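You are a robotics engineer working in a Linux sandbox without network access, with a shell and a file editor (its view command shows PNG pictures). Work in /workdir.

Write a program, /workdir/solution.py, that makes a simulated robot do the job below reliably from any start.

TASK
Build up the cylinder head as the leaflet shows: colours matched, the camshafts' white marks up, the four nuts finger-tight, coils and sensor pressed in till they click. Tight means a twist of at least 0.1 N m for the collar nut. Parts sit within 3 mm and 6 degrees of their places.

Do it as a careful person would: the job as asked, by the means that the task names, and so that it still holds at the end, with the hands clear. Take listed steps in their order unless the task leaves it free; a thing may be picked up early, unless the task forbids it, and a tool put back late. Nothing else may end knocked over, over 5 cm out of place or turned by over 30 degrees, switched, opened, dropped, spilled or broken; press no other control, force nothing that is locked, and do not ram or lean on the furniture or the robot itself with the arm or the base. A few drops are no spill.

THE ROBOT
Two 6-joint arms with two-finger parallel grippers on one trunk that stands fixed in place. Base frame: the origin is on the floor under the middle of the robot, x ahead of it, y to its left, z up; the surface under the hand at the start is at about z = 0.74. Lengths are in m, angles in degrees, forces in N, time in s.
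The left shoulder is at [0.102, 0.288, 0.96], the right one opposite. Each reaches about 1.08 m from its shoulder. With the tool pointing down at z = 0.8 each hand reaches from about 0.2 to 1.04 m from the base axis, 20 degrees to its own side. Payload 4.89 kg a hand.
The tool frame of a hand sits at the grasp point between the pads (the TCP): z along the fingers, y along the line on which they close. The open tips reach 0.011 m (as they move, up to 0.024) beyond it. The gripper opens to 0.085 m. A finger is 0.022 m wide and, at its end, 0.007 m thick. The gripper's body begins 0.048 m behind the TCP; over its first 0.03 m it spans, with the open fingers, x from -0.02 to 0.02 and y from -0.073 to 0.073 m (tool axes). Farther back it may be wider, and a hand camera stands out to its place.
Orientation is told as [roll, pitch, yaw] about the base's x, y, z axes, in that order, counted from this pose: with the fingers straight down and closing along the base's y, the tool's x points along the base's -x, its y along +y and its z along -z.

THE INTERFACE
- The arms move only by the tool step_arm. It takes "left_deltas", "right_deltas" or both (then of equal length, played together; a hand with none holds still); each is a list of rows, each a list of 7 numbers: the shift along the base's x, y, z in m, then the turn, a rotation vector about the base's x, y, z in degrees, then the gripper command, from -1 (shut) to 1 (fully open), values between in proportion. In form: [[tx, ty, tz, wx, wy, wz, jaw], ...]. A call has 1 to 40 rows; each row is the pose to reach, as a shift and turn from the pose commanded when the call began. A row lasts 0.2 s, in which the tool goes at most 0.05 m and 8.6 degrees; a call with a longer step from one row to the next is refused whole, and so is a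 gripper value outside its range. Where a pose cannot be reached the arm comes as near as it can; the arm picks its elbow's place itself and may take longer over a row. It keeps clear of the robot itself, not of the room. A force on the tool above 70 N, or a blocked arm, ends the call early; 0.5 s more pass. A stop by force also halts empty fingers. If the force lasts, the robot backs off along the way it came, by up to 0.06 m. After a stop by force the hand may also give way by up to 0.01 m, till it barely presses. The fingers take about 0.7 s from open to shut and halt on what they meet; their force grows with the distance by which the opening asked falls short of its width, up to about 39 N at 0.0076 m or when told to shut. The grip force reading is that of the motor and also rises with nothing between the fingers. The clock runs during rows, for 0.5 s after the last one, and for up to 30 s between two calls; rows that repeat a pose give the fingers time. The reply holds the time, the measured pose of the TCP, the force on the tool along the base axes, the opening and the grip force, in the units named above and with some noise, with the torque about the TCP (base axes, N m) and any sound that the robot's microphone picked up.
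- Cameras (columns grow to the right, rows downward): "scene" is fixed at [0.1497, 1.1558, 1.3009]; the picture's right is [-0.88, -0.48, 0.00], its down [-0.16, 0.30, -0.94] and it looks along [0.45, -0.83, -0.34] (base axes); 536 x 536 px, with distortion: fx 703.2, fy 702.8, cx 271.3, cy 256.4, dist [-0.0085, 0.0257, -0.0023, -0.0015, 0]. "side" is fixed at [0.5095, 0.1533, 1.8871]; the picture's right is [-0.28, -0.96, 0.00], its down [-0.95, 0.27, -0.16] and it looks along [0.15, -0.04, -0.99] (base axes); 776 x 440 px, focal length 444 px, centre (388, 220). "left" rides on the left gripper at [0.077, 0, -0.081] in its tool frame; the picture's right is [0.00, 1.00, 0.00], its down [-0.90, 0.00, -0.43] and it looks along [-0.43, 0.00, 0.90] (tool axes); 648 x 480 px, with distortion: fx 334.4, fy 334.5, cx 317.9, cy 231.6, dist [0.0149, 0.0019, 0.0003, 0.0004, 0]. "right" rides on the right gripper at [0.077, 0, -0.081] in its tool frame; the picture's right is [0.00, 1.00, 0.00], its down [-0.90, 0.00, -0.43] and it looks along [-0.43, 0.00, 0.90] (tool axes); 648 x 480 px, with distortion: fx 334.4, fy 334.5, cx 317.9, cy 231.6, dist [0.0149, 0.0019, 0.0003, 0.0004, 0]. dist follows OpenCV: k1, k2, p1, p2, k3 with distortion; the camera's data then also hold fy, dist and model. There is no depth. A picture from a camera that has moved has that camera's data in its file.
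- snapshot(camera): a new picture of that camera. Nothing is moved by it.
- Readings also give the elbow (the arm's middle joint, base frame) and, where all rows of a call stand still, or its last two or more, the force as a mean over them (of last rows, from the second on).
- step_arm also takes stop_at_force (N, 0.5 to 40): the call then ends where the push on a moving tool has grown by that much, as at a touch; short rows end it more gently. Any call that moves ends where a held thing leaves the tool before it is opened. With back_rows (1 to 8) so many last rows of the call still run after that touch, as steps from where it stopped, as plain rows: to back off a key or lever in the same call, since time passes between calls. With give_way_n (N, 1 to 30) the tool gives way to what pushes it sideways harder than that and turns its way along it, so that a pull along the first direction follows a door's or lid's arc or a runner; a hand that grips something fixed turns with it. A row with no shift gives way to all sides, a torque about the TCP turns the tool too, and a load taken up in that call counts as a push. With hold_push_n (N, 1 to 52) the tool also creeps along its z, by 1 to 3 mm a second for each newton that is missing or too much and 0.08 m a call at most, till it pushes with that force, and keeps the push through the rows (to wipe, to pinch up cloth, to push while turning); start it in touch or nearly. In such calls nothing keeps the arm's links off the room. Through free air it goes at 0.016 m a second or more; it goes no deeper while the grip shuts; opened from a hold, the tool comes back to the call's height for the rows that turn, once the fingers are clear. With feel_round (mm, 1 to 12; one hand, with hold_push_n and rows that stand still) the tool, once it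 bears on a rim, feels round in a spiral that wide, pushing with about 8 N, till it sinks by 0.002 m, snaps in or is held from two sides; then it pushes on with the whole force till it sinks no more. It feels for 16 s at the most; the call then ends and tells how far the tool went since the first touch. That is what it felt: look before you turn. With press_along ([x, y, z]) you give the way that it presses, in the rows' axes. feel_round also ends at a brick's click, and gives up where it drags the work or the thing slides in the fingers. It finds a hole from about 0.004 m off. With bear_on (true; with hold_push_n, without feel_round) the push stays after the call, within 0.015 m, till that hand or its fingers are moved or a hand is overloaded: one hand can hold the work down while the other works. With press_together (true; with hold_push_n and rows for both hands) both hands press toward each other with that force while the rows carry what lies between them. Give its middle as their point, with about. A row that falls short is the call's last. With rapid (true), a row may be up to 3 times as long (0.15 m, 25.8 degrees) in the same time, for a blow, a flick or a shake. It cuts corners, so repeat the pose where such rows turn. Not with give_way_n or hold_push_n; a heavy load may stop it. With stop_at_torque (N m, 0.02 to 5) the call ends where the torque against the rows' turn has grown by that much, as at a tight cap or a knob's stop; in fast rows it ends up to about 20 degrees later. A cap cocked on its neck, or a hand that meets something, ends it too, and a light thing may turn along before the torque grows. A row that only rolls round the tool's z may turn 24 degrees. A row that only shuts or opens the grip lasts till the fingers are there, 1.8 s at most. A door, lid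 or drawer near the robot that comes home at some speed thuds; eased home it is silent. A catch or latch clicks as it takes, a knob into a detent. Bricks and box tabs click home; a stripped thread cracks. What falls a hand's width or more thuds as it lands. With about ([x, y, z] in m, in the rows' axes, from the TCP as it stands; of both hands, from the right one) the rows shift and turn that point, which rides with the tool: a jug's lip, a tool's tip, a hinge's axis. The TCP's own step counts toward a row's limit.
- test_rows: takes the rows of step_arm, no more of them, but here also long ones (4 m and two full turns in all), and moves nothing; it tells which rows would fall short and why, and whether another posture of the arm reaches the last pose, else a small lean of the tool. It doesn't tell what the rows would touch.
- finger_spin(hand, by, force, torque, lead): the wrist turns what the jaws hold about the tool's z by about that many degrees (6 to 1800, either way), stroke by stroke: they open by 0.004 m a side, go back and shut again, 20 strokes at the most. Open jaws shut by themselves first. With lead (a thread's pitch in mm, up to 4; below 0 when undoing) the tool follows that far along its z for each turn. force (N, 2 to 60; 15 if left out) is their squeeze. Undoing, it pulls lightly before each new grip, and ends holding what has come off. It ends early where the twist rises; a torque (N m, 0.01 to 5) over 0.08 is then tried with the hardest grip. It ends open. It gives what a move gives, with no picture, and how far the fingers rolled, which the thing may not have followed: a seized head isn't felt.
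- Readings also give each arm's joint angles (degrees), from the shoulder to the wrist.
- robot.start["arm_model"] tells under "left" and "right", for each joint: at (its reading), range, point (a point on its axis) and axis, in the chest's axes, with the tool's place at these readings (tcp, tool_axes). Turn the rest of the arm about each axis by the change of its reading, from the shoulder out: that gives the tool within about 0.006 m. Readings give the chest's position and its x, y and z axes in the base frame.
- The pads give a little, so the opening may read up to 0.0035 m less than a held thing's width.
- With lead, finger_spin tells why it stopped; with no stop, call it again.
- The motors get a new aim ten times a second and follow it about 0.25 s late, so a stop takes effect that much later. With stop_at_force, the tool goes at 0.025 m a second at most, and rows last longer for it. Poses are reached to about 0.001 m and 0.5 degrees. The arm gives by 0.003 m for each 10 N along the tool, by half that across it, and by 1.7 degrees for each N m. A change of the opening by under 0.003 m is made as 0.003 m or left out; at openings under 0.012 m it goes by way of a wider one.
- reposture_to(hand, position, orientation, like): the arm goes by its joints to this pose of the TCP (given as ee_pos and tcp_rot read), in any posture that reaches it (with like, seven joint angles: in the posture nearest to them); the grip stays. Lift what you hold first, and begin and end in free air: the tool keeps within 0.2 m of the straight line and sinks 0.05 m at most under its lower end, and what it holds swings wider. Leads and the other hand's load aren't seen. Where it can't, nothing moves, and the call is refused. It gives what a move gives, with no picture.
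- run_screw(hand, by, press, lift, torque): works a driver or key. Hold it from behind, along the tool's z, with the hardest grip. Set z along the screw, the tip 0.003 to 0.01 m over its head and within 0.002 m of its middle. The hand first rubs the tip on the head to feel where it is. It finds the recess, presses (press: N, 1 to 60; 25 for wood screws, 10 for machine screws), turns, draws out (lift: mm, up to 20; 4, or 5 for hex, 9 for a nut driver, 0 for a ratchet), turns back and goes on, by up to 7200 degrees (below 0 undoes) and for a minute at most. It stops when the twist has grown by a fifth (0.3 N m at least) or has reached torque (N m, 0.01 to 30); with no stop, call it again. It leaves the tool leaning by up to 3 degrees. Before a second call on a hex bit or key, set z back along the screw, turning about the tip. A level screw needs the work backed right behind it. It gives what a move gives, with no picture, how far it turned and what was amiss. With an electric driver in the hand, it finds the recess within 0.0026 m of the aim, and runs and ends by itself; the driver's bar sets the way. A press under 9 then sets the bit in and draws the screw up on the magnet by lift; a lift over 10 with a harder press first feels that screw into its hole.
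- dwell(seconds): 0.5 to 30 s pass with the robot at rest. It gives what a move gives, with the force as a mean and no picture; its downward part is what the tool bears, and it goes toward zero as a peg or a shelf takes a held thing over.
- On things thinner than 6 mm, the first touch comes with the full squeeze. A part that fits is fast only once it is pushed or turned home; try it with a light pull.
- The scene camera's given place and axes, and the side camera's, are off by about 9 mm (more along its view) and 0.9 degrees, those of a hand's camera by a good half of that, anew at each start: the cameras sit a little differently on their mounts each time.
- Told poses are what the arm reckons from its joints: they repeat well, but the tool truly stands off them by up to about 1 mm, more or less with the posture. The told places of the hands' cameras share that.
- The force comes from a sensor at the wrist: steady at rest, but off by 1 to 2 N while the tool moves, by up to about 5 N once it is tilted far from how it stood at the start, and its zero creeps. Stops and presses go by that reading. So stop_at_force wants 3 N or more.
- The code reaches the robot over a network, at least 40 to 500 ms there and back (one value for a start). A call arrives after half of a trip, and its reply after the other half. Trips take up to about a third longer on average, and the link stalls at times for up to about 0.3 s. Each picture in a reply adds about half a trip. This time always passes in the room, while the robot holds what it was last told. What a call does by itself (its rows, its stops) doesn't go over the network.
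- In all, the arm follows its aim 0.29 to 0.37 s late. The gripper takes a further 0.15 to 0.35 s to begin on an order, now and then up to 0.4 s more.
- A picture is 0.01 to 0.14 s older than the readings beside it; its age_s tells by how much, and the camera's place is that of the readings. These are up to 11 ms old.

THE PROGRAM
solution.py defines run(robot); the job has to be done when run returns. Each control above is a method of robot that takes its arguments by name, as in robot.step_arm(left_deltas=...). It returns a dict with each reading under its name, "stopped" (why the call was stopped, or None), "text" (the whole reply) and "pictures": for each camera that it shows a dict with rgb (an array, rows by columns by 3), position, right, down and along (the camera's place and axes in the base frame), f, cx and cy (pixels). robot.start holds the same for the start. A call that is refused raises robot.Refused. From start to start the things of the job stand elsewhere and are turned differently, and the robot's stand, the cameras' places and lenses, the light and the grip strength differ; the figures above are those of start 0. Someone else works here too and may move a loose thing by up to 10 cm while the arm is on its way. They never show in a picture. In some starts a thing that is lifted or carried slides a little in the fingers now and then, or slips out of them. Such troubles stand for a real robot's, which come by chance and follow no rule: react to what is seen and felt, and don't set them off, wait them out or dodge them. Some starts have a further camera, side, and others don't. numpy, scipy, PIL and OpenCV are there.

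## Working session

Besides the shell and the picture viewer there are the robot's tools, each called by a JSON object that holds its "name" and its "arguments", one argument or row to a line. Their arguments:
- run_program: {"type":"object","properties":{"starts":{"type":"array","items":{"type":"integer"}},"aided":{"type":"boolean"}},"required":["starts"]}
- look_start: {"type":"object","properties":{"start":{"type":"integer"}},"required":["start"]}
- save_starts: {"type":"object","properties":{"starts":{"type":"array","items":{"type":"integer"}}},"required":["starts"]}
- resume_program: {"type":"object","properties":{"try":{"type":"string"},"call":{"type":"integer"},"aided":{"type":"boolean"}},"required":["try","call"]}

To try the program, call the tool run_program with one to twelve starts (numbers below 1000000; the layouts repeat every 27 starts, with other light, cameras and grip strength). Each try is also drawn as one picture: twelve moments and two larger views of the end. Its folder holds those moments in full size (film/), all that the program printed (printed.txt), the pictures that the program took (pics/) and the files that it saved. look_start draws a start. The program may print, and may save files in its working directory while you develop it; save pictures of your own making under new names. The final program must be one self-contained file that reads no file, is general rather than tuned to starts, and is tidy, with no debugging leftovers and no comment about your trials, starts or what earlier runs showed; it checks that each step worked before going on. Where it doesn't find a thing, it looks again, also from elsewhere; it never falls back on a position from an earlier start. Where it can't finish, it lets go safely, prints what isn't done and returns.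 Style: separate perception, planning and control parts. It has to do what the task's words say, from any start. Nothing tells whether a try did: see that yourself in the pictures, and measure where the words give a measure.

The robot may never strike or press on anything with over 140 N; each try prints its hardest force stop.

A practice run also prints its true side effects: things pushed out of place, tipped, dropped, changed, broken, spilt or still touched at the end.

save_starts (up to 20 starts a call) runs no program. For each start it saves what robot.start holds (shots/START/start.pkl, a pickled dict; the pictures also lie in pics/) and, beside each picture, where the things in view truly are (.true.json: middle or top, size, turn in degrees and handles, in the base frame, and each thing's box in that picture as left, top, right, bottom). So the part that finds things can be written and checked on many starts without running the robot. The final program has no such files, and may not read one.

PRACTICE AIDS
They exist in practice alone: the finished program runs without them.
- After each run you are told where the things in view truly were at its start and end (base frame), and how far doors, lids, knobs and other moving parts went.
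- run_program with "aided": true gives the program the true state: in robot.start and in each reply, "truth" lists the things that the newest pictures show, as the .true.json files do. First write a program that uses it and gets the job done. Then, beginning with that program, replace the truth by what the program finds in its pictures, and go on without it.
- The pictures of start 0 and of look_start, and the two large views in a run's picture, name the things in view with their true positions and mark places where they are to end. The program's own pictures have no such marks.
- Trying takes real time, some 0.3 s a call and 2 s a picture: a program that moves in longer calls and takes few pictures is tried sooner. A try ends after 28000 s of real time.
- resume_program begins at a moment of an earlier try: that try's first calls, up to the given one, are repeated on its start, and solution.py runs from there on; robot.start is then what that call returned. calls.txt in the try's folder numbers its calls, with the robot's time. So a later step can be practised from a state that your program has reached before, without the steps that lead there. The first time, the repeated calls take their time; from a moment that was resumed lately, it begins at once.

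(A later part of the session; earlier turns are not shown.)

```bash
cd /workdir && cat src/30_vision.py src/36_finding.py
```

```text
# ======================================================================================
# PERCEPTION: pictures, and fitting the parts' outlines to them
# ======================================================================================

class View:
    """A picture with its camera model. The camera's frame has x right, y down and z ahead."""

    def __init__(self, picture, frame=None, gains=(1.0, 1.0, 1.0), screens=()):
        self.told = camera_frame(picture)
        self.frame = self.told if frame is None else frame
        self.focal = np.array([picture["f"], picture.get("fy", picture["f"])], float)
        self.centre = np.array([picture["cx"], picture["cy"]], float)
        self.dist = np.array(picture.get("dist", np.zeros(5)), float)
        self.raw = picture["rgb"]
        self.size = np.array(self.raw.shape[1::-1])
        self.screens = list(screens)
        self.balance(gains)

    def balance(self, gains):
        self.rgb = cv2.GaussianBlur(self.raw.astype(np.float32), (0, 0), 0.6) * np.float32(gains)

    def pixel_size(self, point):
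        return max((point - self.eye) @ self.frame[:3, 2], 0.05) / self.focal[0]

    @property
    def eye(self):
        return self.frame[:3, 3]

    def project(self, points, frame=None):
        frame = self.frame if frame is None else frame
        local = (points - frame[:3, 3]) @ frame[:3, :3]
        depth = np.maximum(local[..., 2], 1e-4)
        flat = local[..., :2] / depth[..., None]
        x, y = np.clip(flat[..., 0], -1.2, 1.2), np.clip(flat[..., 1], -1.2, 1.2)
        k1, k2, p1, p2, k3 = self.dist
        r2 = x * x + y * y
        radial = r2 * (k1 + r2 * (k2 + r2 * k3))
        bend = np.stack([x * radial + 2 * p1 * x * y + p2 * (r2 + 2 * x * x),
                         y * radial + p1 * (r2 + 2 * y * y) + 2 * p2 * x * y], -1)
        return (flat + bend) * self.focal + self.centre

    def cells(self, pixels):
        """The rows and columns of these pixels, kept within the picture."""
        return tuple(np.moveaxis(np.clip(pixels + 0.5, 0, self.size - 1).astype(int), -1, 0)[::-1])

    def rays(self, pixels):
        pixels = np.asarray(pixels, float)
        matrix = np.array([[self.focal[0], 0, self.centre[0]], [0, self.focal[1], self.centre[1]], [0, 0, 1]])
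        flat = cv2.undistortPoints(pixels.reshape(-1, 1, 2), matrix, self.dist).reshape(pixels.shape)
        return unit(np.concatenate([flat, np.ones(flat.shape[:-1] + (1,))], -1) @ self.frame[:3, :3].T)

    def on_level(self, pixels, z):
        """Where the pixels' rays meet the level z."""
        rays = self.rays(pixels)
        return self.eye + rays * ((z - self.eye[2]) / np.minimum(rays[..., 2:], -1e-3))

    def shows(self, points, others=(), border=4):
        """Which points lie in the picture and are not behind the fingers or the other solids."""
        pixels = self.project(points)
        inside = ((pixels > border) & (pixels < self.size - 1 - border)).all(-1)
        return (inside & ((points - self.eye) @ self.frame[:3, 2] > 0.02)
                & ~hidden(self.eye, points, self.screens, 1.0 * MM) & ~hidden(self.eye, points, others))

    def covered(self, solids, grow=0.0):
        """The mask of the pixels that these solids cover."""
        mask = np.zeros(self.size[::-1], np.uint8)
        for solid in solids:
            points = place(inverse(self.frame), solid.corners(grow))
            ahead, behind = points[points[:, 2] >= 0.03], points[points[:, 2] < 0.03]
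            steps = behind[None] - ahead[:, None]
            cuts = ahead[:, None] + steps * (0.03 - ahead[:, None, 2:]) / steps[..., 2:]
            if len(ahead):
                pixels = self.project(place(self.frame, np.concatenate([ahead, cuts.reshape(-1, 3)])))
                cv2.fillConvexPoly(mask, cv2.convexHull(np.int32(np.round(pixels))), 1)
        return mask > 0

    def sample(self, pixels, image=None):
        image = self.rgb if image is None else image
        flat = np.asarray(pixels, np.float32).reshape(-1, 2)
        padded = np.pad(flat, ((0, -len(flat) % 256 + 256), (0, 0))).reshape(-1, 256, 2)
        values = cv2.remap(image, padded, None, cv2.INTER_LINEAR, borderMode=cv2.BORDER_REPLICATE)
        return values.reshape((-1,) + image.shape[2:])[:len(flat)].reshape(pixels.shape[:-1] + image.shape[2:])


def camera_frame(picture):
    axes = np.array([picture["right"], picture["down"], picture["along"]], float).T
    return pose(picture["position"], Rotation.from_matrix(axes).as_matrix())


def outline_points(outlines, eye):
    """Points, tangents, outward directions and cues of a model's outlines, as seen from the eye."""
    pieces = [outline.seen_from(eye) for outline in outlines]
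    cues = [np.tile(outline.cue, (len(piece[0]), 1)) for outline, piece in zip(outlines, pieces)]
    return [np.concatenate(column) for column in zip(*pieces)] + [np.concatenate(cues)]


def find_edges(view, points, tangents, outwards, cues, reach):
    """Searches across an outline for the edge it makes in the picture.

    A cue is the colour direction in which the inside of the outline exceeds the outside, or zero
    for an edge of any kind. Gives the edge pixels, the outline's normals and the edges' contrast.
    """
    pixels = view.project(points)
    along = unit(view.project(points + 1e-4 * tangents) - pixels)
    normals = np.stack([-along[:, 1], along[:, 0]], -1)
    normals *= np.where(dot(normals, view.project(points + 1e-4 * outwards) - pixels) < 0, -1.0, 1.0)[:, None]
    steps = np.arange(-np.ceil(2 * reach) - 3, np.ceil(2 * reach) + 4) / 2
    lines = pixels[:, None] + steps[:, None] * normals[:, None]
    colours = sum(view.sample(lines + side * along[:, None]) for side in (-1.2, 0.0, 1.2)) / 3
    colours = np.sqrt(np.maximum(colours, 0.0) + 10.0)
    drop, steps = colours[:, :-4] - colours[:, 4:], steps[2:-2]
    contrast = np.where(cues.any(1)[:, None], dot(drop, cues[:, None]), np.linalg.norm(drop, axis=-1))
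    left, middle, right = contrast[:, :-2], contrast[:, 1:-1], contrast[:, 2:]
    peaks = np.where((middle >= left) & (middle > right), np.maximum(middle, 0.0), 0.0)
    best = np.argmax(np.sqrt(peaks) * np.exp(-0.5 * (steps[1:-1] / max(reach, 1.0)) ** 2), axis=1)
    left, middle, right, peak = (values[np.arange(len(points)), best] for values in (left, middle, right, peaks))
    offset = steps[1:-1][best] + 0.25 * np.clip((right - left) / np.maximum(2 * middle - left - right, 1e-6), -1, 1)
    return pixels + offset[:, None] * normals, normals, peak


class Match:
    """The edges that one view shows of a model at about the pose T."""

    def __init__(self, view, model, T, reach, others=()):
        eye = place(inverse(T), view.eye)
        points, tangents, outwards, cues = outline_points(model.outlines, eye)
        seen = view.shows(place(T, points), others) & ~hidden(eye, points, model.solids, -0.3 * MM)
        self.view, self.points, R = view, points[seen], T[:3, :3]
        self.edges, self.normals, contrast = find_edges(
            view, place(T, self.points), tangents[seen] @ R.T, outwards[seen] @ R.T, cues[seen], reach)
        self.weights = np.clip((contrast - 0.15) / 0.6, 0.0, 1.0)

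    def errors(self, T, frame=None):
        return dot(self.view.project(place(T, self.points), frame) - self.edges, self.normals)

    def agreement(self, T):
        within = max(0.8, 0.4 * MM / self.view.pixel_size(T[:3, 3]))
        return np.sum(self.weights * (np.abs(self.errors(T)) < within))


def robust_solve(errors_of, weights, spread, x, scale, rounds=3):
    """Gauss-Newton steps on pixel errors with outliers; spread is each unknown's prior about zero."""
    prior = np.diag(1.0 / np.asarray(spread, float) ** 2)
    for _ in range(rounds):
        errors = errors_of(x)
        slopes = np.stack([errors_of(x + 0.01 * e) - errors for e in np.eye(len(x))], -1) / 0.01
        trust = weights / (1 + (errors / scale) ** 2) ** 2 / max(scale, 0.7) ** 2
        normal = slopes.T @ (slopes * trust[:, None]) + prior
        x = x - np.linalg.solve(normal, slopes.T @ (trust * errors) + prior @ x)
    return x, np.sqrt(np.diag(np.linalg.inv(normal)))


class Fit:
    """A model's pose, fitted to views. pose_of gives the pose for a vector of unknowns in mm and degrees."""

    def __init__(self, views, model, pose_of, spread, reaches=(5, 3, 2), others=(), start=0.0):
        self.x = np.zeros(len(spread)) + start
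        for reach in reaches:
            matches = [Match(view, model, pose_of(self.x), reach, others) for view in views]

            def errors_of(x):
                T = pose_of(x)
                return np.concatenate([match.errors(T) for match in matches])

            weights = np.concatenate([match.weights for match in matches])
            self.x, self.doubt = robust_solve(errors_of, weights, spread, self.x, 0.45 * reach)
        self.pose = pose_of(self.x)
        self.count = len(weights)
        self.support = sum(match.agreement(self.pose) for match in matches)
        self.quality = self.support / max(self.count, 10)
        self.merit = self.support - 0.25 * self.count


class Thing:
    """One thing in the scene. A part that has a seat sits in the head, and is finished once nothing is left to do on it."""

    def __init__(self, kind, T, quality=1.0):
        self.kind, self.pose, self.quality, self.seat, self.finished = kind, T, quality, None, False

    @property
    def solids(self):
        return moved(self.kind.solids, self.pose)

    @property
    def middle(self):
        return place(self.pose, self.kind.middle)

    def overlaps(self, other):
        if np.linalg.norm(self.middle - other.middle) > self.kind.radius + other.kind.radius:
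            return False
        return any(solid.distance(np.array([core.frame[:3, 3] for core in b.solids])).min() < -1.5 * MM
                   for a, b in ((self, other), (other, self)) for solid in a.solids)


def solids_of(things):
    return [solid for thing in things for solid in thing.solids]


def free_moves(T, centre):
    """The poses that lie shifted from T and turned about a point of the thing, along and about the base's axes."""
    pivot = pose(place(T, centre))
    rest = inverse(pivot) @ T
    return lambda x: pivot @ small_move(x) @ rest


def reaches_for(views, point, slack):
    """Search widths in pixels, narrowing from this slack."""
    first = np.clip(slack / min(view.pixel_size(point) for view in views), 2.0, 16.0)
    return np.geomspace(first, 2.0, 2 + int(np.log(first / 2) / 0.5))


def refit(kind, T, views, others, slack=4 * MM, sway=None):
    """A thing's pose, fitted anew from about T."""
    sway = kind.sway if sway is None else sway
    side = 2 * slack / MM
    spread = (side, side, sway, sway, sway, np.degrees(2 * slack / kind.radius))
    return Fit(views, kind, free_moves(T, kind.middle), spread, reaches_for(views, T[:3, 3], slack), others)


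def likeliest(kind, fits):
    """The thing that the best of these fits stands for."""
    fit = max(fits, key=lambda fit: fit.merit * (1.0 if kind.lies_as_usual(fit.pose) else 0.8))
    return Thing(kind, fit.pose, fit.support / (fit.count + 10))


def zone_points(head, step):
    """Points on the bench all over the zone round the head."""
    return place(head, grid(*(np.arange(low + step / 2, high, step) for low, high in ZONE), [-DECK_HEIGHT]) * MM)


class Survey:
    """Finds things on the bench in a set of views. things are those whose places are known."""

    def __init__(self, views, head, things):
        self.views, self.head, self.level = views, head, head[2, 3] - DECK_HEIGHT * MM
        self.things, self.known, self.tints, self.open = [], moved(HEAD.solids, head), {}, {}
        for view in views:
            self.tints[view] = tint_masks(view.rgb, (view.eye[2] - self.level) / view.focal[0])
            self.open[view] = ~view.covered(view.screens + self.known, 1.5 * MM)
            self.open[view][[0, -1]] = self.open[view][:, [0, -1]] = False
        self.add(things)

    def add(self, things):
        self.things += things
        self.known += solids_of(things)
        for view in self.views:
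            self.open[view] &= ~view.covered(solids_of(things), 1.5 * MM)

    def missing(self, kind):
        return kind.count - sum(thing.kind is kind for thing in self.things)

    def complete(self):
        """The known things and all others that the views show."""
        if self.missing(LEAFLET):
            self.find_leaflet()
        candidates = self.tinted_parts()
        self.accept(candidates, 0.5)
        self.accept([thing for thing in candidates if thing.kind in CAMSHAFTS.values()], 0.38)
        for kind in (BLOCK, CRADLE):
            if self.missing(kind):
                self.find_wooden(kind)
        self.accept(self.left_overs(), 0.58)
        return self.things

    def accept(self, candidates, least):
        """Takes on the best candidates that get in nothing's way."""
        for thing in sorted(candidates, key=lambda thing: -thing.quality):
            if thing.quality > least and self.missing(thing.kind) and self.has_room_for(thing):
                self.add([thing])

    def has_room_for(self, thing):
        middle = place(inverse(self.head), thing.middle)
        return (place(thing.pose, thing.kind.skin)[:, 2].min() > self.level - 12 * MM and not any(map(thing.overlaps, self.things))
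                and all(solid.distance(middle) > -5 * MM for solid in HEAD.solids))

    def seeing(self, point):
        return [view for view in self.views if view.shows(point[None], self.known, -30)[0]]

    def votes(self, tint, points, views):
        """Whether the views show the tint at these points, from -1 to 1; 0 where none shows the point."""
        votes, voters = 0.0, 0.0
        for view in views:
            cells = view.cells(view.project(points))
            voters = voters + self.open[view][cells]
            votes = votes + self.open[view][cells] * (2.0 * self.tints[view][tint][cells] - 1)
        return votes / np.maximum(voters, 1)

    def tint_scores(self, kind, poses, views):
        """How well the tints at a kind's spots agree with each of these poses, from -1 to 1."""
        total = sum(weight * self.votes(tint, place(poses, points), views).mean(1) for tint, points, weight in kind.spots)
        return total / sum(abs(weight) for _, _, weight in kind.spots)

    def in_zone(self, points):
        local = place(inverse(self.head), points)[..., :2] / MM
        return ((local > ZONE[:, 0]) & (local < ZONE[:, 1])).all(-1)

    def sweep(self, kind, places, yaws):
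        """Finds a large thing by trying it at all these places and headings."""
        poses = pose(places[:, None], turn(EZ, yaws)[None]).reshape(-1, 4, 4)
        scores = np.concatenate([self.tint_scores(kind, batch, self.views)
                                 for batch in np.array_split(poses, len(poses) // 2000 + 1)])

        def fitted(T):
            fit = refit(kind, T, self.views, self.known, 8 * MM)
            return Thing(kind, fit.pose, fit.quality * self.tint_scores(kind, fit.pose[None], self.views)[0])

        found = []
        while len(found) < 5 and scores.max() > 0.25:
            best = poses[np.argmax(scores)]
            scores[(np.linalg.norm(poses[:, :3, 3] - best[:3, 3], axis=1) < 0.03 * (1 + len(found)))] = -1
            found.append(fitted(best))
        if found:
            best = max(found, key=lambda thing: thing.quality)
            found += [fitted(best.pose @ pose(0.015 * way)) for way in (EX, -EX, EY, -EY)]
            self.add([thing for thing in [max(found, key=lambda thing: thing.quality)] if thing.quality > 0.22])

    def find_leaflet(self):
        places = place(self.head, grid(range(-210, 211, 14), range(100, 440, 12), [-DECK_HEIGHT]) * MM)
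        self.sweep(LEAFLET, places, heading(self.head[:3, 0]) + np.arange(-28, 29, 4.0))

    def find_wooden(self, kind):
        places = zone_points(self.head, 11)
        near = places[:, None] + grid([-22, 0, 22], [-22, 0, 22], [kind.mark[2] / MM]) * MM
        places = places[self.votes("wood", near, self.views).mean(1) > -0.4]
        if len(places):
            self.sweep(kind, places, np.arange(0, 180, 7.5))

    def seeds(self, view, mask, least, most):
        """The middles of the mask's blobs that measure between these areas in square mm."""
        size = (view.eye[2] - self.level) / view.focal[0]
        mask = cv2.morphologyEx(np.uint8(mask & self.open[view]), cv2.MORPH_CLOSE, disc(6 * MM / size))
        found = []
        for pixels in blobs(mask, 4):
            area = len(pixels) * (view.pixel_size(view.on_level(pixels.mean(0), self.level)) / MM) ** 2
            if least < area < most:
                found.append(pixels.mean(0))
        return found

    def guesses(self, kind, view, pixel, mark, rests):
        """The likeliest poses of a thing whose mark shows at this pixel."""
        for rest in rests:
            height = place(rest, mark)[2]
            point = view.on_level(pixel, self.level + height)
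            if not self.in_zone(point):
                continue
            yaws = np.arange(0.0, 360.0, 4.0)
            poses = pose(point, turn(EZ, yaws)) @ pose(R=rest[:3, :3]) @ pose(-mark)
            if abs(rest[2, 2]) > 0.9 and kind is not BRIDGE:
                yield from poses[[0, 7]] if kind is NUT else poses[:1]
            elif not kind.spots:
                yield from poses[::10]
            else:
                scores = self.tint_scores(kind, poses, [view])
                scores = (np.roll(scores, 1) + 2 * scores + np.roll(scores, -1)) / 4
                peaks = np.flatnonzero((scores >= np.roll(scores, 1)) & (scores > np.roll(scores, -1))
                                       & (scores > max(scores.max() - 0.4, 0.25)))
                yield from poses[peaks[np.argsort(-scores[peaks])[:3]]]

    def attempt(self, kind, view, pixel, mark, rests):
        """The best fit, if any, of a kind to a blob, checked in all views."""
        fits = [refit(kind, T, [view], self.known) for T in self.guesses(kind, view, pixel, mark, rests)]
        fits = sorted((fit for fit in fits if fit.quality > 0.3 and fit.count > 15), key=lambda fit: -fit.support)[:3]
        fits = [refit(kind, fit.pose, [view] + [v for v in self.seeing(place(fit.pose, kind.middle)) if v is not view],
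                      self.known, max(3, kind.sway) * MM) for fit in fits]
        return [likeliest(kind, fits)] if fits else []

    def tinted_parts(self):
        """Candidates for the missing parts, resting as usual, at the blobs of their tints."""
        candidates = []
        for view in self.views:
            for tint, least, most in SEED_AREAS:
                kinds = [kind for kind in PARTS if kind.tint == tint and self.missing(kind)]
                for pixel in self.seeds(view, self.tints[view][tint], least, most) if kinds else ():
                    sure = solids_of(thing for thing in candidates if thing.quality > 0.62)
                    if not hidden(view.eye, view.on_level(pixel, self.level)[None], sure).any():
                        candidates += [thing for kind in kinds
                                       for thing in self.attempt(kind, view, pixel, kind.mark, kind.rests[:kind.usual])]
        return candidates

    def left_overs(self):
        """Candidates for the missing small parts, resting in any way, on whatever else is not bench."""
        kinds, candidates = [kind for kind in PARTS if self.missing(kind) and kind.radius < 0.07], []
        for view in self.views if kinds else ():
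            left_over = cv2.morphologyEx(np.uint8(~self.tints[view]["bench"] & self.open[view]), cv2.MORPH_OPEN, disc(3))
            for pixel in self.seeds(view, left_over > 0, 60, 4500):
                candidates += [thing for kind in kinds for thing in self.attempt(kind, view, pixel, kind.middle, kind.rests)]
        return candidates

    def bench(self):
        """The outline of what the views show of the bench within the zone."""
        points = zone_points(self.head, 10)
        near = points[:, None] + grid([-4, 4], [-4, 4], [0]) * MM
        green = (self.votes("bench", near, self.views) > 0.5).all(1).reshape(-1, round(np.ptp(ZONE[0]) / 10))
        green = cv2.morphologyEx(np.uint8(green), cv2.MORPH_OPEN, np.ones((3, 3), np.uint8))
        return cv2.convexHull(np.float32(points[green.ravel() > 0, :2]))


SEED_AREAS = (("blue", 30, 900), ("red", 30, 900), ("green", 60, 900), ("brass", 15, 500), ("hole", 12, 130))
```

```bash
cd /workdir && cat src/37_fallen.py src/38_scene.py src/17_outlines.py src/50_kinematics.py
```

```text
def sphere_points(count):
    heights = np.linspace(-1, 1, 2 * count + 1)[1::2]
    angles = np.arange(count) * np.pi * (3 - np.sqrt(5))
    return np.stack([np.cos(angles) * np.sqrt(1 - heights ** 2), np.sin(angles) * np.sqrt(1 - heights ** 2), heights], -1)


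SIGHTS = sphere_points(160)


@lru_cache(maxsize=None)
def silhouettes(kind):
    """For each of the SIGHTS, points on a kind's outlines, and points a little farther along them."""
    result = []
    for eye in kind.middle + 0.3 * SIGHTS:
        points, tangents, _, _ = outline_points(kind.outlines, eye)
        seen = np.flatnonzero(~hidden(eye, points, kind.solids, -0.3 * MM))
        seen = seen[np.linspace(0, len(seen) - 1, 32).astype(int)]
        result.append(np.concatenate([points[seen], points[seen] + MM * tangents[seen]]))
    return np.array(result)


class EdgeMap:
    """How much more than elsewhere a view shows edges of each direction round each pixel."""

    BINS = 8

    def __init__(self, view, tolerance):
        image = np.sqrt(view.rgb + 10)
        across, down = (cv2.Sobel(image, -1, dx, 1 - dx, scale=0.25) for dx in (1, 0))
        slopes = np.array([np.linalg.norm(down * np.cos(a) - across * np.sin(a), axis=-1)
                           for a in np.arange(self.BINS) * np.pi / self.BINS], np.float32)
        edges = np.clip((slopes - 0.15) / 0.6, 0, 1) * (slopes > 0.9 * slopes.max(0)) * ~view.covered(view.screens, MM)
        near = [cv2.GaussianBlur(cv2.dilate(edge, disc(tolerance)), (0, 0), tolerance / 2) for edge in edges]
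        self.view, self.maps = view, np.array([edge - 0.7 * cv2.GaussianBlur(edge, (0, 0), 4 * tolerance) for edge in near])
        self.maps[:, [0, -1]] = self.maps[:, :, [0, -1]] = 0

    def scores(self, kind, poses):
        """How well the edges agree with a part at each of these poses."""
        eyes = np.einsum("ni,nij->nj", self.view.eye - poses[:, :3, 3], poses[:, :3, :3]) - kind.middle
        pixels = self.view.project(place(poses, silhouettes(kind)[np.argmax(eyes @ SIGHTS.T, axis=1)]))
        pixels, onward = np.split(pixels, 2, axis=1)
        bins = np.round(heading(onward - pixels) * self.BINS / 180).astype(int) % self.BINS
        return self.maps[(bins, *self.view.cells(pixels))].mean(1)


class Dragnet:
    """Finds a part however it has come to rest, by trying it out on whatever is not bare bench."""

    RADIUS = 0.16

    def __init__(self, survey, near, allowed):
        self.survey, self.near, step, radius = survey, near, 4 * MM, self.RADIUS
        self.views = sorted(survey.views, key=lambda view: not view.shows(near[None], (), 40)[0])[:8]
        self.edges = [EdgeMap(view, 2.5 * MM / view.pixel_size(near)) for view in self.views]
        self.relief = Relief(survey.known, near - radius - 0.12, near + radius + 0.12, step, -2 * MM)
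        self.relief.heights = np.maximum(self.relief.heights + 2 * MM, survey.level)
        marks = np.arange(-radius, radius, step)
        places = near * [1, 1, 0] + grid(marks, marks, [0])
        self.places = places[(np.linalg.norm(places - near * [1, 1, 0], axis=1) < radius) & allowed(places)]
        self.places = self.places[self.relief.under(self.places) < survey.level + 0.13]

    def tinted(self, tint, points, grow=0.0):
        """In how many views the tint shows within a distance of each point; for a negative one, all round it."""
        count = 0
        for view in self.views:
            mask = np.uint8(self.survey.tints[view][tint] & ~view.covered(view.screens))
            kernel = disc(2 * abs(grow) / view.pixel_size(self.near))
            mask = (cv2.dilate if grow > 0 else cv2.erode)(mask, kernel)
            mask[[0, -1]] = mask[:, [0, -1]] = 0
            count = count + mask[view.cells(view.project(points))]
        return count

    def resting_poses(self, kind):
        """The poses in which the part could lie: in any way if it is short, else tipped as its supports make it."""
        columns = self.places[:, None] + (self.relief.under(self.places)[:, None, None] + np.arange(5, 50, 8)[:, None] * MM) * EZ
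        possible = self.tinted("bench", columns, -3 * MM) == 0
        banded = kind.tint != "hole" and kind.radius > 0.022
        if banded:
            possible &= self.tinted(kind.tint, columns, np.linalg.norm(kind.mark - kind.middle) + 8 * MM) > 0
        places, shape = self.places[possible.any(1)], kind.skin - kind.middle
        step = np.degrees(5 * MM / kind.radius)
        lying, poses = swing(kind.axis, EX), []
        for yaw in np.arange(0, 180 if kind is BRIDGE else 360, step) if len(places) else ():
            tilts = np.linspace(-90, 90, 9) if kind.radius < 0.03 else np.linspace(-16, 16, 33) * min(step * 0.75, 4)
            turns = turn(EZ, yaw) @ turn(EY, tilts) @ lying
            heights = np.array([self.relief.bearing(places, shape @ R.T) for R in turns])
            lowest = heights <= heights.min(0) + (9 * MM if kind.radius < 0.03 else 1e-6)
            chosen, spots = np.nonzero(lowest)
            if kind.radius < 0.03:
                heights = np.minimum(heights, heights.min(0) + 2 * MM)
            poses.append(pose(places[spots] + heights[lowest][:, None] * EZ - turns[chosen] @ kind.middle, turns[chosen]))
        poses = np.concatenate(poses + [np.zeros((0, 4, 4))])
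        spine = kind.middle + np.outer([-0.7, 0, 0.7], kind.axis) * np.abs(shape @ kind.axis).max()
        poses = poses[(self.tinted("bench", place(poses, spine), -3 * MM) == 0).all(1)]
        return poses[self.tinted(kind.tint, place(poses, kind.mark[None])[:, 0], 4 * MM) > 0] if banded else poses

    def candidates(self, kind, further=()):
        """The best fits of a part, from the most promising of its resting poses and from some further ones."""
        poses = self.resting_poses(kind)
        scores = np.concatenate([sum(edges.scores(kind, batch) for edges in self.edges)
                                 for batch in np.array_split(poses, len(poses) // 4000 + 1)])
        ends = place(poses, kind.middle + np.outer([-1, 1], kind.axis) * kind.radius)
        starts = [T for T in further if np.linalg.norm(T[:2, 3] - self.near[:2]) < 2 * self.RADIUS]
        while len(starts) < 24 + len(further) and scores.max(initial=0) > 0:
            starts.append(poses[np.argmax(scores)])
            scores[np.linalg.norm(ends - ends[np.argmax(scores)], axis=-1).max(1) < 9 * MM] = 0
        fits = sorted(self.fitted(kind, starts), key=lambda fit: -fit.merit)[:4]
        fits = self.fitted(kind, [T for fit in fits for T in (fit.pose, *kind.mistakable(fit.pose))])
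        self.fits, self.count = fits, len(poses)  #dev
        return [likeliest(kind, fits)] if fits else []

    def fitted(self, kind, starts):
        fits = [refit(kind, T, self.views, self.survey.known, 4 * MM, 6.0) for T in starts]
        return [fit for fit in fits if self.survey.has_room_for(Thing(kind, fit.pose))]


class Scene:
    """What is known of the bench: the head's pose and all things."""

    def __init__(self, head):
        self.head, self.things, self.bench = head, [], None

    @property
    def level(self):
        return self.head[2, 3] - DECK_HEIGHT * MM

    def solids(self, *without):
        return moved(HEAD.solids, self.head) + solids_of(thing for thing in self.things if thing not in without)

    def obstacles(self, *without):
        """The solids, the bench, and walls round the zone, since nothing is known of what lies beyond."""
        (left, right), (_, back), height = ZONE[0], ZONE[1], (-400, 215)
        bounds = [box((-2000, 2000), (-2000, 2000), (-400, -DECK_HEIGHT)), box((-2000, 2000), (back, 2000), height),
                  box((-2000, left), (-200, back), height), box((right, 2000), (-200, back), height)]
        return moved(bounds, self.head) + self.solids(*without)

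    def loose(self, kind):
        return [thing for thing in self.things if thing.kind is kind and thing.seat is None]

    def missing(self, kind):
        return kind.count - sum(thing.kind is kind for thing in self.things)

    def search(self, views):
        """Adds the missing things that the views show lying on the bench."""
        survey = Survey(views, self.head, self.things)
        for thing in survey.complete()[len(self.things):]:
            self.add(thing, views)
        if self.bench is None:
            self.bench = survey.bench()

    def add(self, thing, views):
        if thing.kind in CAMSHAFTS.values():
            thing.pose = with_marks(thing.kind, thing.pose, views, self.solids())
        self.things.append(thing)
        for seat in SEATS:
            if seat.kind is thing.kind and not self.part_in(seat) and seat.holds(inverse(self.head) @ thing.pose):
                thing.seat = seat

    def part_in(self, seat):
        return next((thing for thing in self.things if thing.seat is seat), None)

    def fallen(self, kind, views, centres):
        """The likeliest candidates for a missing part, lying in any way round these points."""
        survey = Survey(views, self.head, self.things)
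        starts = [thing.pose for thing in survey.tinted_parts() + survey.left_overs() if thing.kind is kind and thing.quality > 0.4]
        starts += [self.head @ T for seat in SEATS if not self.part_in(seat) for T in seat.pockets(kind)]
        found = [thing for near in centres
                 for thing in Dragnet(survey, near, lambda places: self.to_edge(places) > -0.02).candidates(kind, starts)]
        return sorted(found, key=lambda thing: -thing.quality)

    def track(self, thing, views, slack=4 * MM, sway=None):
        """Fits a thing anew. Tells whether it is still about where it was."""
        others = self.solids(thing)
        fit = refit(thing.kind, thing.pose, views, others, slack, sway)
        log('      track', thing.kind.name, len(views), round(fit.quality, 2), fit.count, fit.x)  #dev
        if fit.support < 12 or fit.quality < 0.45:
            return False
        thing.pose = fit.pose
        if thing.kind in CAMSHAFTS.values():
            thing.pose = with_marks(thing.kind, thing.pose, views, others)
        return True

    def forget_gone(self, views):
        """Forgets the loose things in whose places the views show the bare bench, and gives them."""
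        gone = []
        for thing in [thing for thing in self.things if thing.seat is None and thing.kind is not LEAFLET]:
            others, skin = self.solids(thing), place(thing.pose, thing.kind.skin[::3])
            seeing = [view for view in views if view.shows(skin, others, 10).mean() > 0.7]
            shown = [tint_masks(view.rgb, 1.0)["bench"][view.covered(thing.solids, -2 * MM)] for view in seeing]
            if shown and np.concatenate(shown + [[0]]).mean() > 0.6 and refit(thing.kind, thing.pose, seeing, others).quality < 0.3:
                gone.append(thing)
        self.things = [thing for thing in self.things if thing not in gone]
        return gone

    def sits(self, thing, views):
        """Whether the views show a part in its seat, and the right way up. Takes a camshaft's roll anew."""
        kind, others = thing.kind, self.solids(thing)
        fit, *wrong = (Fit(views, kind, free_moves(T, kind.middle), (1.5, 1.5, 1.0, 2, 2, 1), (4, 3, 2), others)
                       for T in (thing.pose, *kind.mistakable(thing.pose)))
        log('      sits', thing.seat.name, len(views), round(fit.quality, 2), fit.count, round(fit.merit), [round(w.merit) for w in wrong], fit.x)  #dev
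        if fit.quality < 0.35 or max(other.merit for other in wrong) > 1.2 * fit.merit + 3:
            return False
        if kind in CAMSHAFTS.values():
            thing.pose = with_marks(kind, thing.pose, views, others)
        return thing.seat.holds(inverse(self.head) @ fit.pose)

    def head_in(self, view, others):
        """The head's pose as this view has it, which also takes out the arm's own errors."""
        fit = Fit([view], HEAD, free_moves(self.head, np.zeros(3)), (2, 2, 0.5, 0.15, 0.15, 0.3), (4, 3, 2), others)
        return fit.pose if fit.support > 50 and fit.quality > 0.4 else self.head

    def to_edge(self, points):
        """How far inside the bench's outline these points lie."""
        corners = self.bench[:, 0]
        inwards = unit(np.roll(corners, -1, axis=0) - corners)[:, ::-1] * [-1, 1]
        return dot(points[..., None, :2] - corners, inwards).min(-1)

    def free_spots(self, margin):
        """Points on the bench that lie at least this far from its edges and from everything on it."""
        points = zone_points(self.head, 20)
        points = points[self.to_edge(points) > margin]
        room = np.min([solid.distance(points + 0.01 * EZ) for solid in self.solids()], axis=0)
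        return points[room > margin]


def with_marks(kind, T, views, others):
    """A camshaft's pose, rolled about its axis to where its white marks show."""
    rolls = np.arange(-180.0, 180.0, 3.0)
    poses = T @ pose(R=turn(EZ, rolls))
    along = grid([9.6], [0], range(-10, 11, 4)) * MM
    scores, counts = np.zeros(len(rolls)), np.zeros(len(rolls))
    for view in views:
        points = place(poses, along)
        shown = view.shows(points, others) & (dot(unit(view.eye - points), poses[:, None, :3, 0]) > 0.3)
        colours = view.sample(view.project(points))
        scores += np.sum(shown * colours.min(-1) / (colours.max(-1) + 10), axis=1)
        counts += shown.sum(1)
    whiteness = np.where(counts > 2, scores / np.maximum(counts, 1), 0.0)
    whiteness = np.mean([np.roll(whiteness, shift) for shift in range(-3, 4)], axis=0)
    if whiteness.max() < 0.62:
        return poses[np.argmin(np.mean([np.roll(counts, shift) for shift in range(-25, 26)], axis=0))] if counts.any() else T
    start, marks = poses[np.argmax(whiteness)], Model(kind.solids, kind.marks)
    return Fit(views, marks, lambda x: start @ pose(R=turn(EZ, x[0])), (10,), (3, 2), others).pose


def held_pose(kind, hold, view):
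    """The tool's pose in the frame of the part that it holds, fitted from about hold; None if the part doesn't show."""
    sag = turn(EY, np.degrees(np.arctan2(-view.tool[2, 0], -view.tool[2, 2])))
    pads = pose((fingertip(0.025) - 6 * MM) * EZ, sag)

    def fitted(spread, start=0.0):
        return Fit([view], kind, lambda x: view.tool @ pads @ small_move(x) @ inverse(pads) @ inverse(hold), spread, (6, 4, 3, 2), start=start)

    fit = fitted((0.7, 0.3, 0.7, 0.4, 1.5, 0.4))
    slid = max((fitted((0.8, 0.4, 3.0, 1.0, 5.0, 1.0), np.array([across, 0, down, 0, angle, 0]))
                for across, down, angle in product((-4, 0, 4), (-3, 0, 3, 6, 10), (-10, 0, 10))), key=lambda fit: fit.merit)
    log('in hand', fit.x, 'q', round(fit.quality, 2), fit.count, round(fit.merit), 'wide', slid.x, round(slid.quality, 2), slid.count, round(slid.merit))  #dev
    if slid.merit > 1.4 * fit.merit + 3:
        log('SLID', slid.x)  #dev
        fit = slid
    return inverse(fit.pose) @ view.tool if fit.quality > 0.33 else None


# Cues: the colour direction in which the inside of an outline differs from what lies outside.
ANY = np.zeros(3)
LIGHT = unit([1, 1, 1])
DARK = -LIGHT
RED = unit([2, -1, -1])
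BLUE = unit([-1.2, -0.3, 1.5])
GREEN = unit([-1.2, 1.7, -0.5])
WOOD = unit([2.0, 0.7, 0.0])


class Ring:
    """A circle about an upright axis, in mm; with facing it shows only from that side."""

    def __init__(self, radius, z, cue=ANY, x=0.0, y=0.0, count=24, facing=0, least=0.2):
        angles = np.linspace(0, 2 * np.pi, count, endpoint=False)
        self.outwards = np.stack([np.cos(angles), np.sin(angles), 0 * angles], -1)
        self.points = (np.array([x, y, z]) + radius * self.outwards) * MM
        self.cue, self.facing, self.least = cue, facing, least

    def seen_from(self, eye):
        keep = self.facing * unit(eye - self.points)[:, 2] > (self.least if self.facing else -1)
        return self.points[keep], np.cross(EZ, self.outwards[keep]), self.outwards[keep]


class Hoop(Ring):
    """The near half of a circle on a cylinder's side; its inside is the side away from outward (+1 or -1 in z)."""

    def __init__(self, radius, z, outward, cue=ANY, count=24):
        super().__init__(radius, z, cue, count=count)
        self.outward = outward * EZ

    def seen_from(self, eye):
        keep = dot(unit(eye - self.points), self.outwards) > 0.2
        return self.points[keep], np.cross(EZ, self.outwards[keep]), np.tile(self.outward, (keep.sum(), 1))


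class Flanks:
    """The two silhouette lines of an upright cylinder, in mm."""

    def __init__(self, radius, z0, z1, cue=ANY, step=2.0):
        self.radius, self.cue = radius * MM, cue
        self.levels = np.linspace(z0, z1, max(2, int(abs(z1 - z0) / step) + 1)) * MM

    def seen_from(self, eye):
        distance = np.hypot(eye[0], eye[1])
        if distance < 1.5 * self.radius:
            return np.zeros((3, 0, 3))
        angles = np.arctan2(eye[1], eye[0]) + np.array([-1, 1]) * np.arccos(self.radius / distance)
        outwards = np.repeat(np.stack([np.cos(angles), np.sin(angles), 0 * angles], -1), len(self.levels), 0)
        points = self.radius * outwards + np.outer(np.tile(self.levels, 2), EZ)
        return points, np.tile(EZ, (len(points), 1)), outwards


class Line:
    """A straight edge between two points, in mm."""

    def __init__(self, a, b, outward, cue=ANY, step=3.0):
        a, b = np.array(a, float), np.array(b, float)
        count = max(2, int(np.linalg.norm(b - a) / step))
        self.points = (a + np.outer((np.arange(count) + 0.5) / count, b - a)) * MM
        self.tangents, self.outwards, self.cue = np.tile(unit(b - a), (count, 1)), np.tile(unit(outward), (count, 1)), cue

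    def seen_from(self, eye):
        return self.points, self.tangents, self.outwards


class Face:
    """Outlines that count only when the face with this normal is turned well towards the eye."""

    def __init__(self, normal, outlines):
        self.normal, self.outlines, self.cue = normal, outlines, ANY

    def seen_from(self, eye):
        pieces = zip(*(outline.seen_from(eye) for outline in self.outlines))
        return [np.concatenate(column)[:None if unit(eye) @ self.normal > 0.6 else 0] for column in pieces]


def rectangle(x, y, z, cue=ANY, step=3.0):
    """The four edges of a level rectangle, in mm."""
    return ([Line((x[0], side, z), (x[1], side, z), way * EY, cue, step) for side, way in zip(y, (-1, 1))]
            + [Line((side, y[0], z), (side, y[1], z), way * EX, cue, min(step, 2.0)) for side, way in zip(x, (-1, 1))])


class Model:
    """A thing's shape in its own frame: solids that fill it and outlines that show in pictures."""

    def __init__(self, solids, outlines):
        self.solids, self.outlines = solids, outlines


class Kinematics:
    """Closed-form inverse kinematics of one arm, with the elbow up."""

    JOINTS = [0, 1, 3, 4, 5, 6]

    def __init__(self, start, side):
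        model = start["arm_model"][side]
        chest = pose(start["chest position"], np.array(start["chest axes"]).T)
        points = place(chest, np.array(model["point"])[self.JOINTS])
        axes = np.array(model["axis"])[self.JOINTS] @ chest[:3, :3].T
        tool = chest @ pose(model["tcp"], np.array(model["tool_axes"]).T)
        across, along_tool = axes[1], tool[:3, 2]
        flat = points - np.outer(points @ across, across)
        self.shoulder = points[0]
        self.limits = np.array(model["range"])[self.JOINTS]
        self.upper = np.linalg.norm(flat[2] - flat[1])
        self.fore = np.linalg.norm(flat[3] - flat[2])
        self.tool_length = (tool[:3, 3] - points[4]) @ along_tool
        wrist = tool[:3, 3] - self.tool_length * along_tool
        self.offset = (wrist - self.shoulder) @ across
        self.wrist_link = np.linalg.norm(wrist - points[4])
        self.branch = np.sign(np.cross(along_tool, across) @ (wrist - points[4]))
        self.signs = np.sign([axes[0][2], 1.0, axes[2] @ across, axes[3] @ across,
                              axes[4] @ (wrist - points[4]), axes[5] @ along_tool])
        self.zero = np.array(model["at"])[self.JOINTS] - self.signs * self._angles(tool)[0]

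    def _angles(self, T):
        along_tool = T[..., :3, 2]
        wrist = T[..., :3, 3] - self.tool_length * along_tool
        out = wrist - self.shoulder
        radius = np.maximum(np.hypot(out[..., 0], out[..., 1]), abs(self.offset) + MM)
        azimuth = np.arctan2(out[..., 1], out[..., 0]) - np.arcsin(self.offset / radius)
        ahead = np.stack([np.cos(azimuth), np.sin(azimuth), 0 * azimuth], -1)
        across = np.cross(EZ, ahead)
        link = self.branch * unit(np.cross(along_tool, across))
        end = out - self.wrist_link * link
        x, z = dot(end, ahead), end[..., 2]
        span = np.hypot(x, z)
        bend = np.arccos(np.clip((span ** 2 - self.upper ** 2 - self.fore ** 2) / (2 * self.upper * self.fore), -1, 1))
        upper = np.arctan2(x, z) - np.arctan2(self.fore * np.sin(bend), self.upper + self.fore * np.cos(bend))
        link_pitch = np.arctan2(-link[..., 2], dot(link, ahead)) + np.pi / 2
        angles = np.stack([np.degrees(azimuth), np.degrees(upper), np.degrees(bend), np.degrees(link_pitch - upper - bend),
                           signed_angle(across, along_tool, link), signed_angle(link, T[..., :3, 0], along_tool)], -1)
        elbow = self.shoulder + self.upper * (np.sin(upper)[..., None] * ahead + np.cos(upper)[..., None] * EZ)
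        fore_end = self.shoulder + x[..., None] * ahead + z[..., None] * EZ
        return angles, self.upper + self.fore - span, np.stack([elbow, fore_end, self.shoulder + end, wrist], -2)

    def solve(self, T):
        """Joint angles, the reach to spare, and the points elbow, forearm's end, first and second wrist."""
        angles, spare, points = self._angles(T)
        joints = self.zero + self.signs * angles
        joints[..., 5] = wrap(joints[..., 5])
        return joints, spare, points
```

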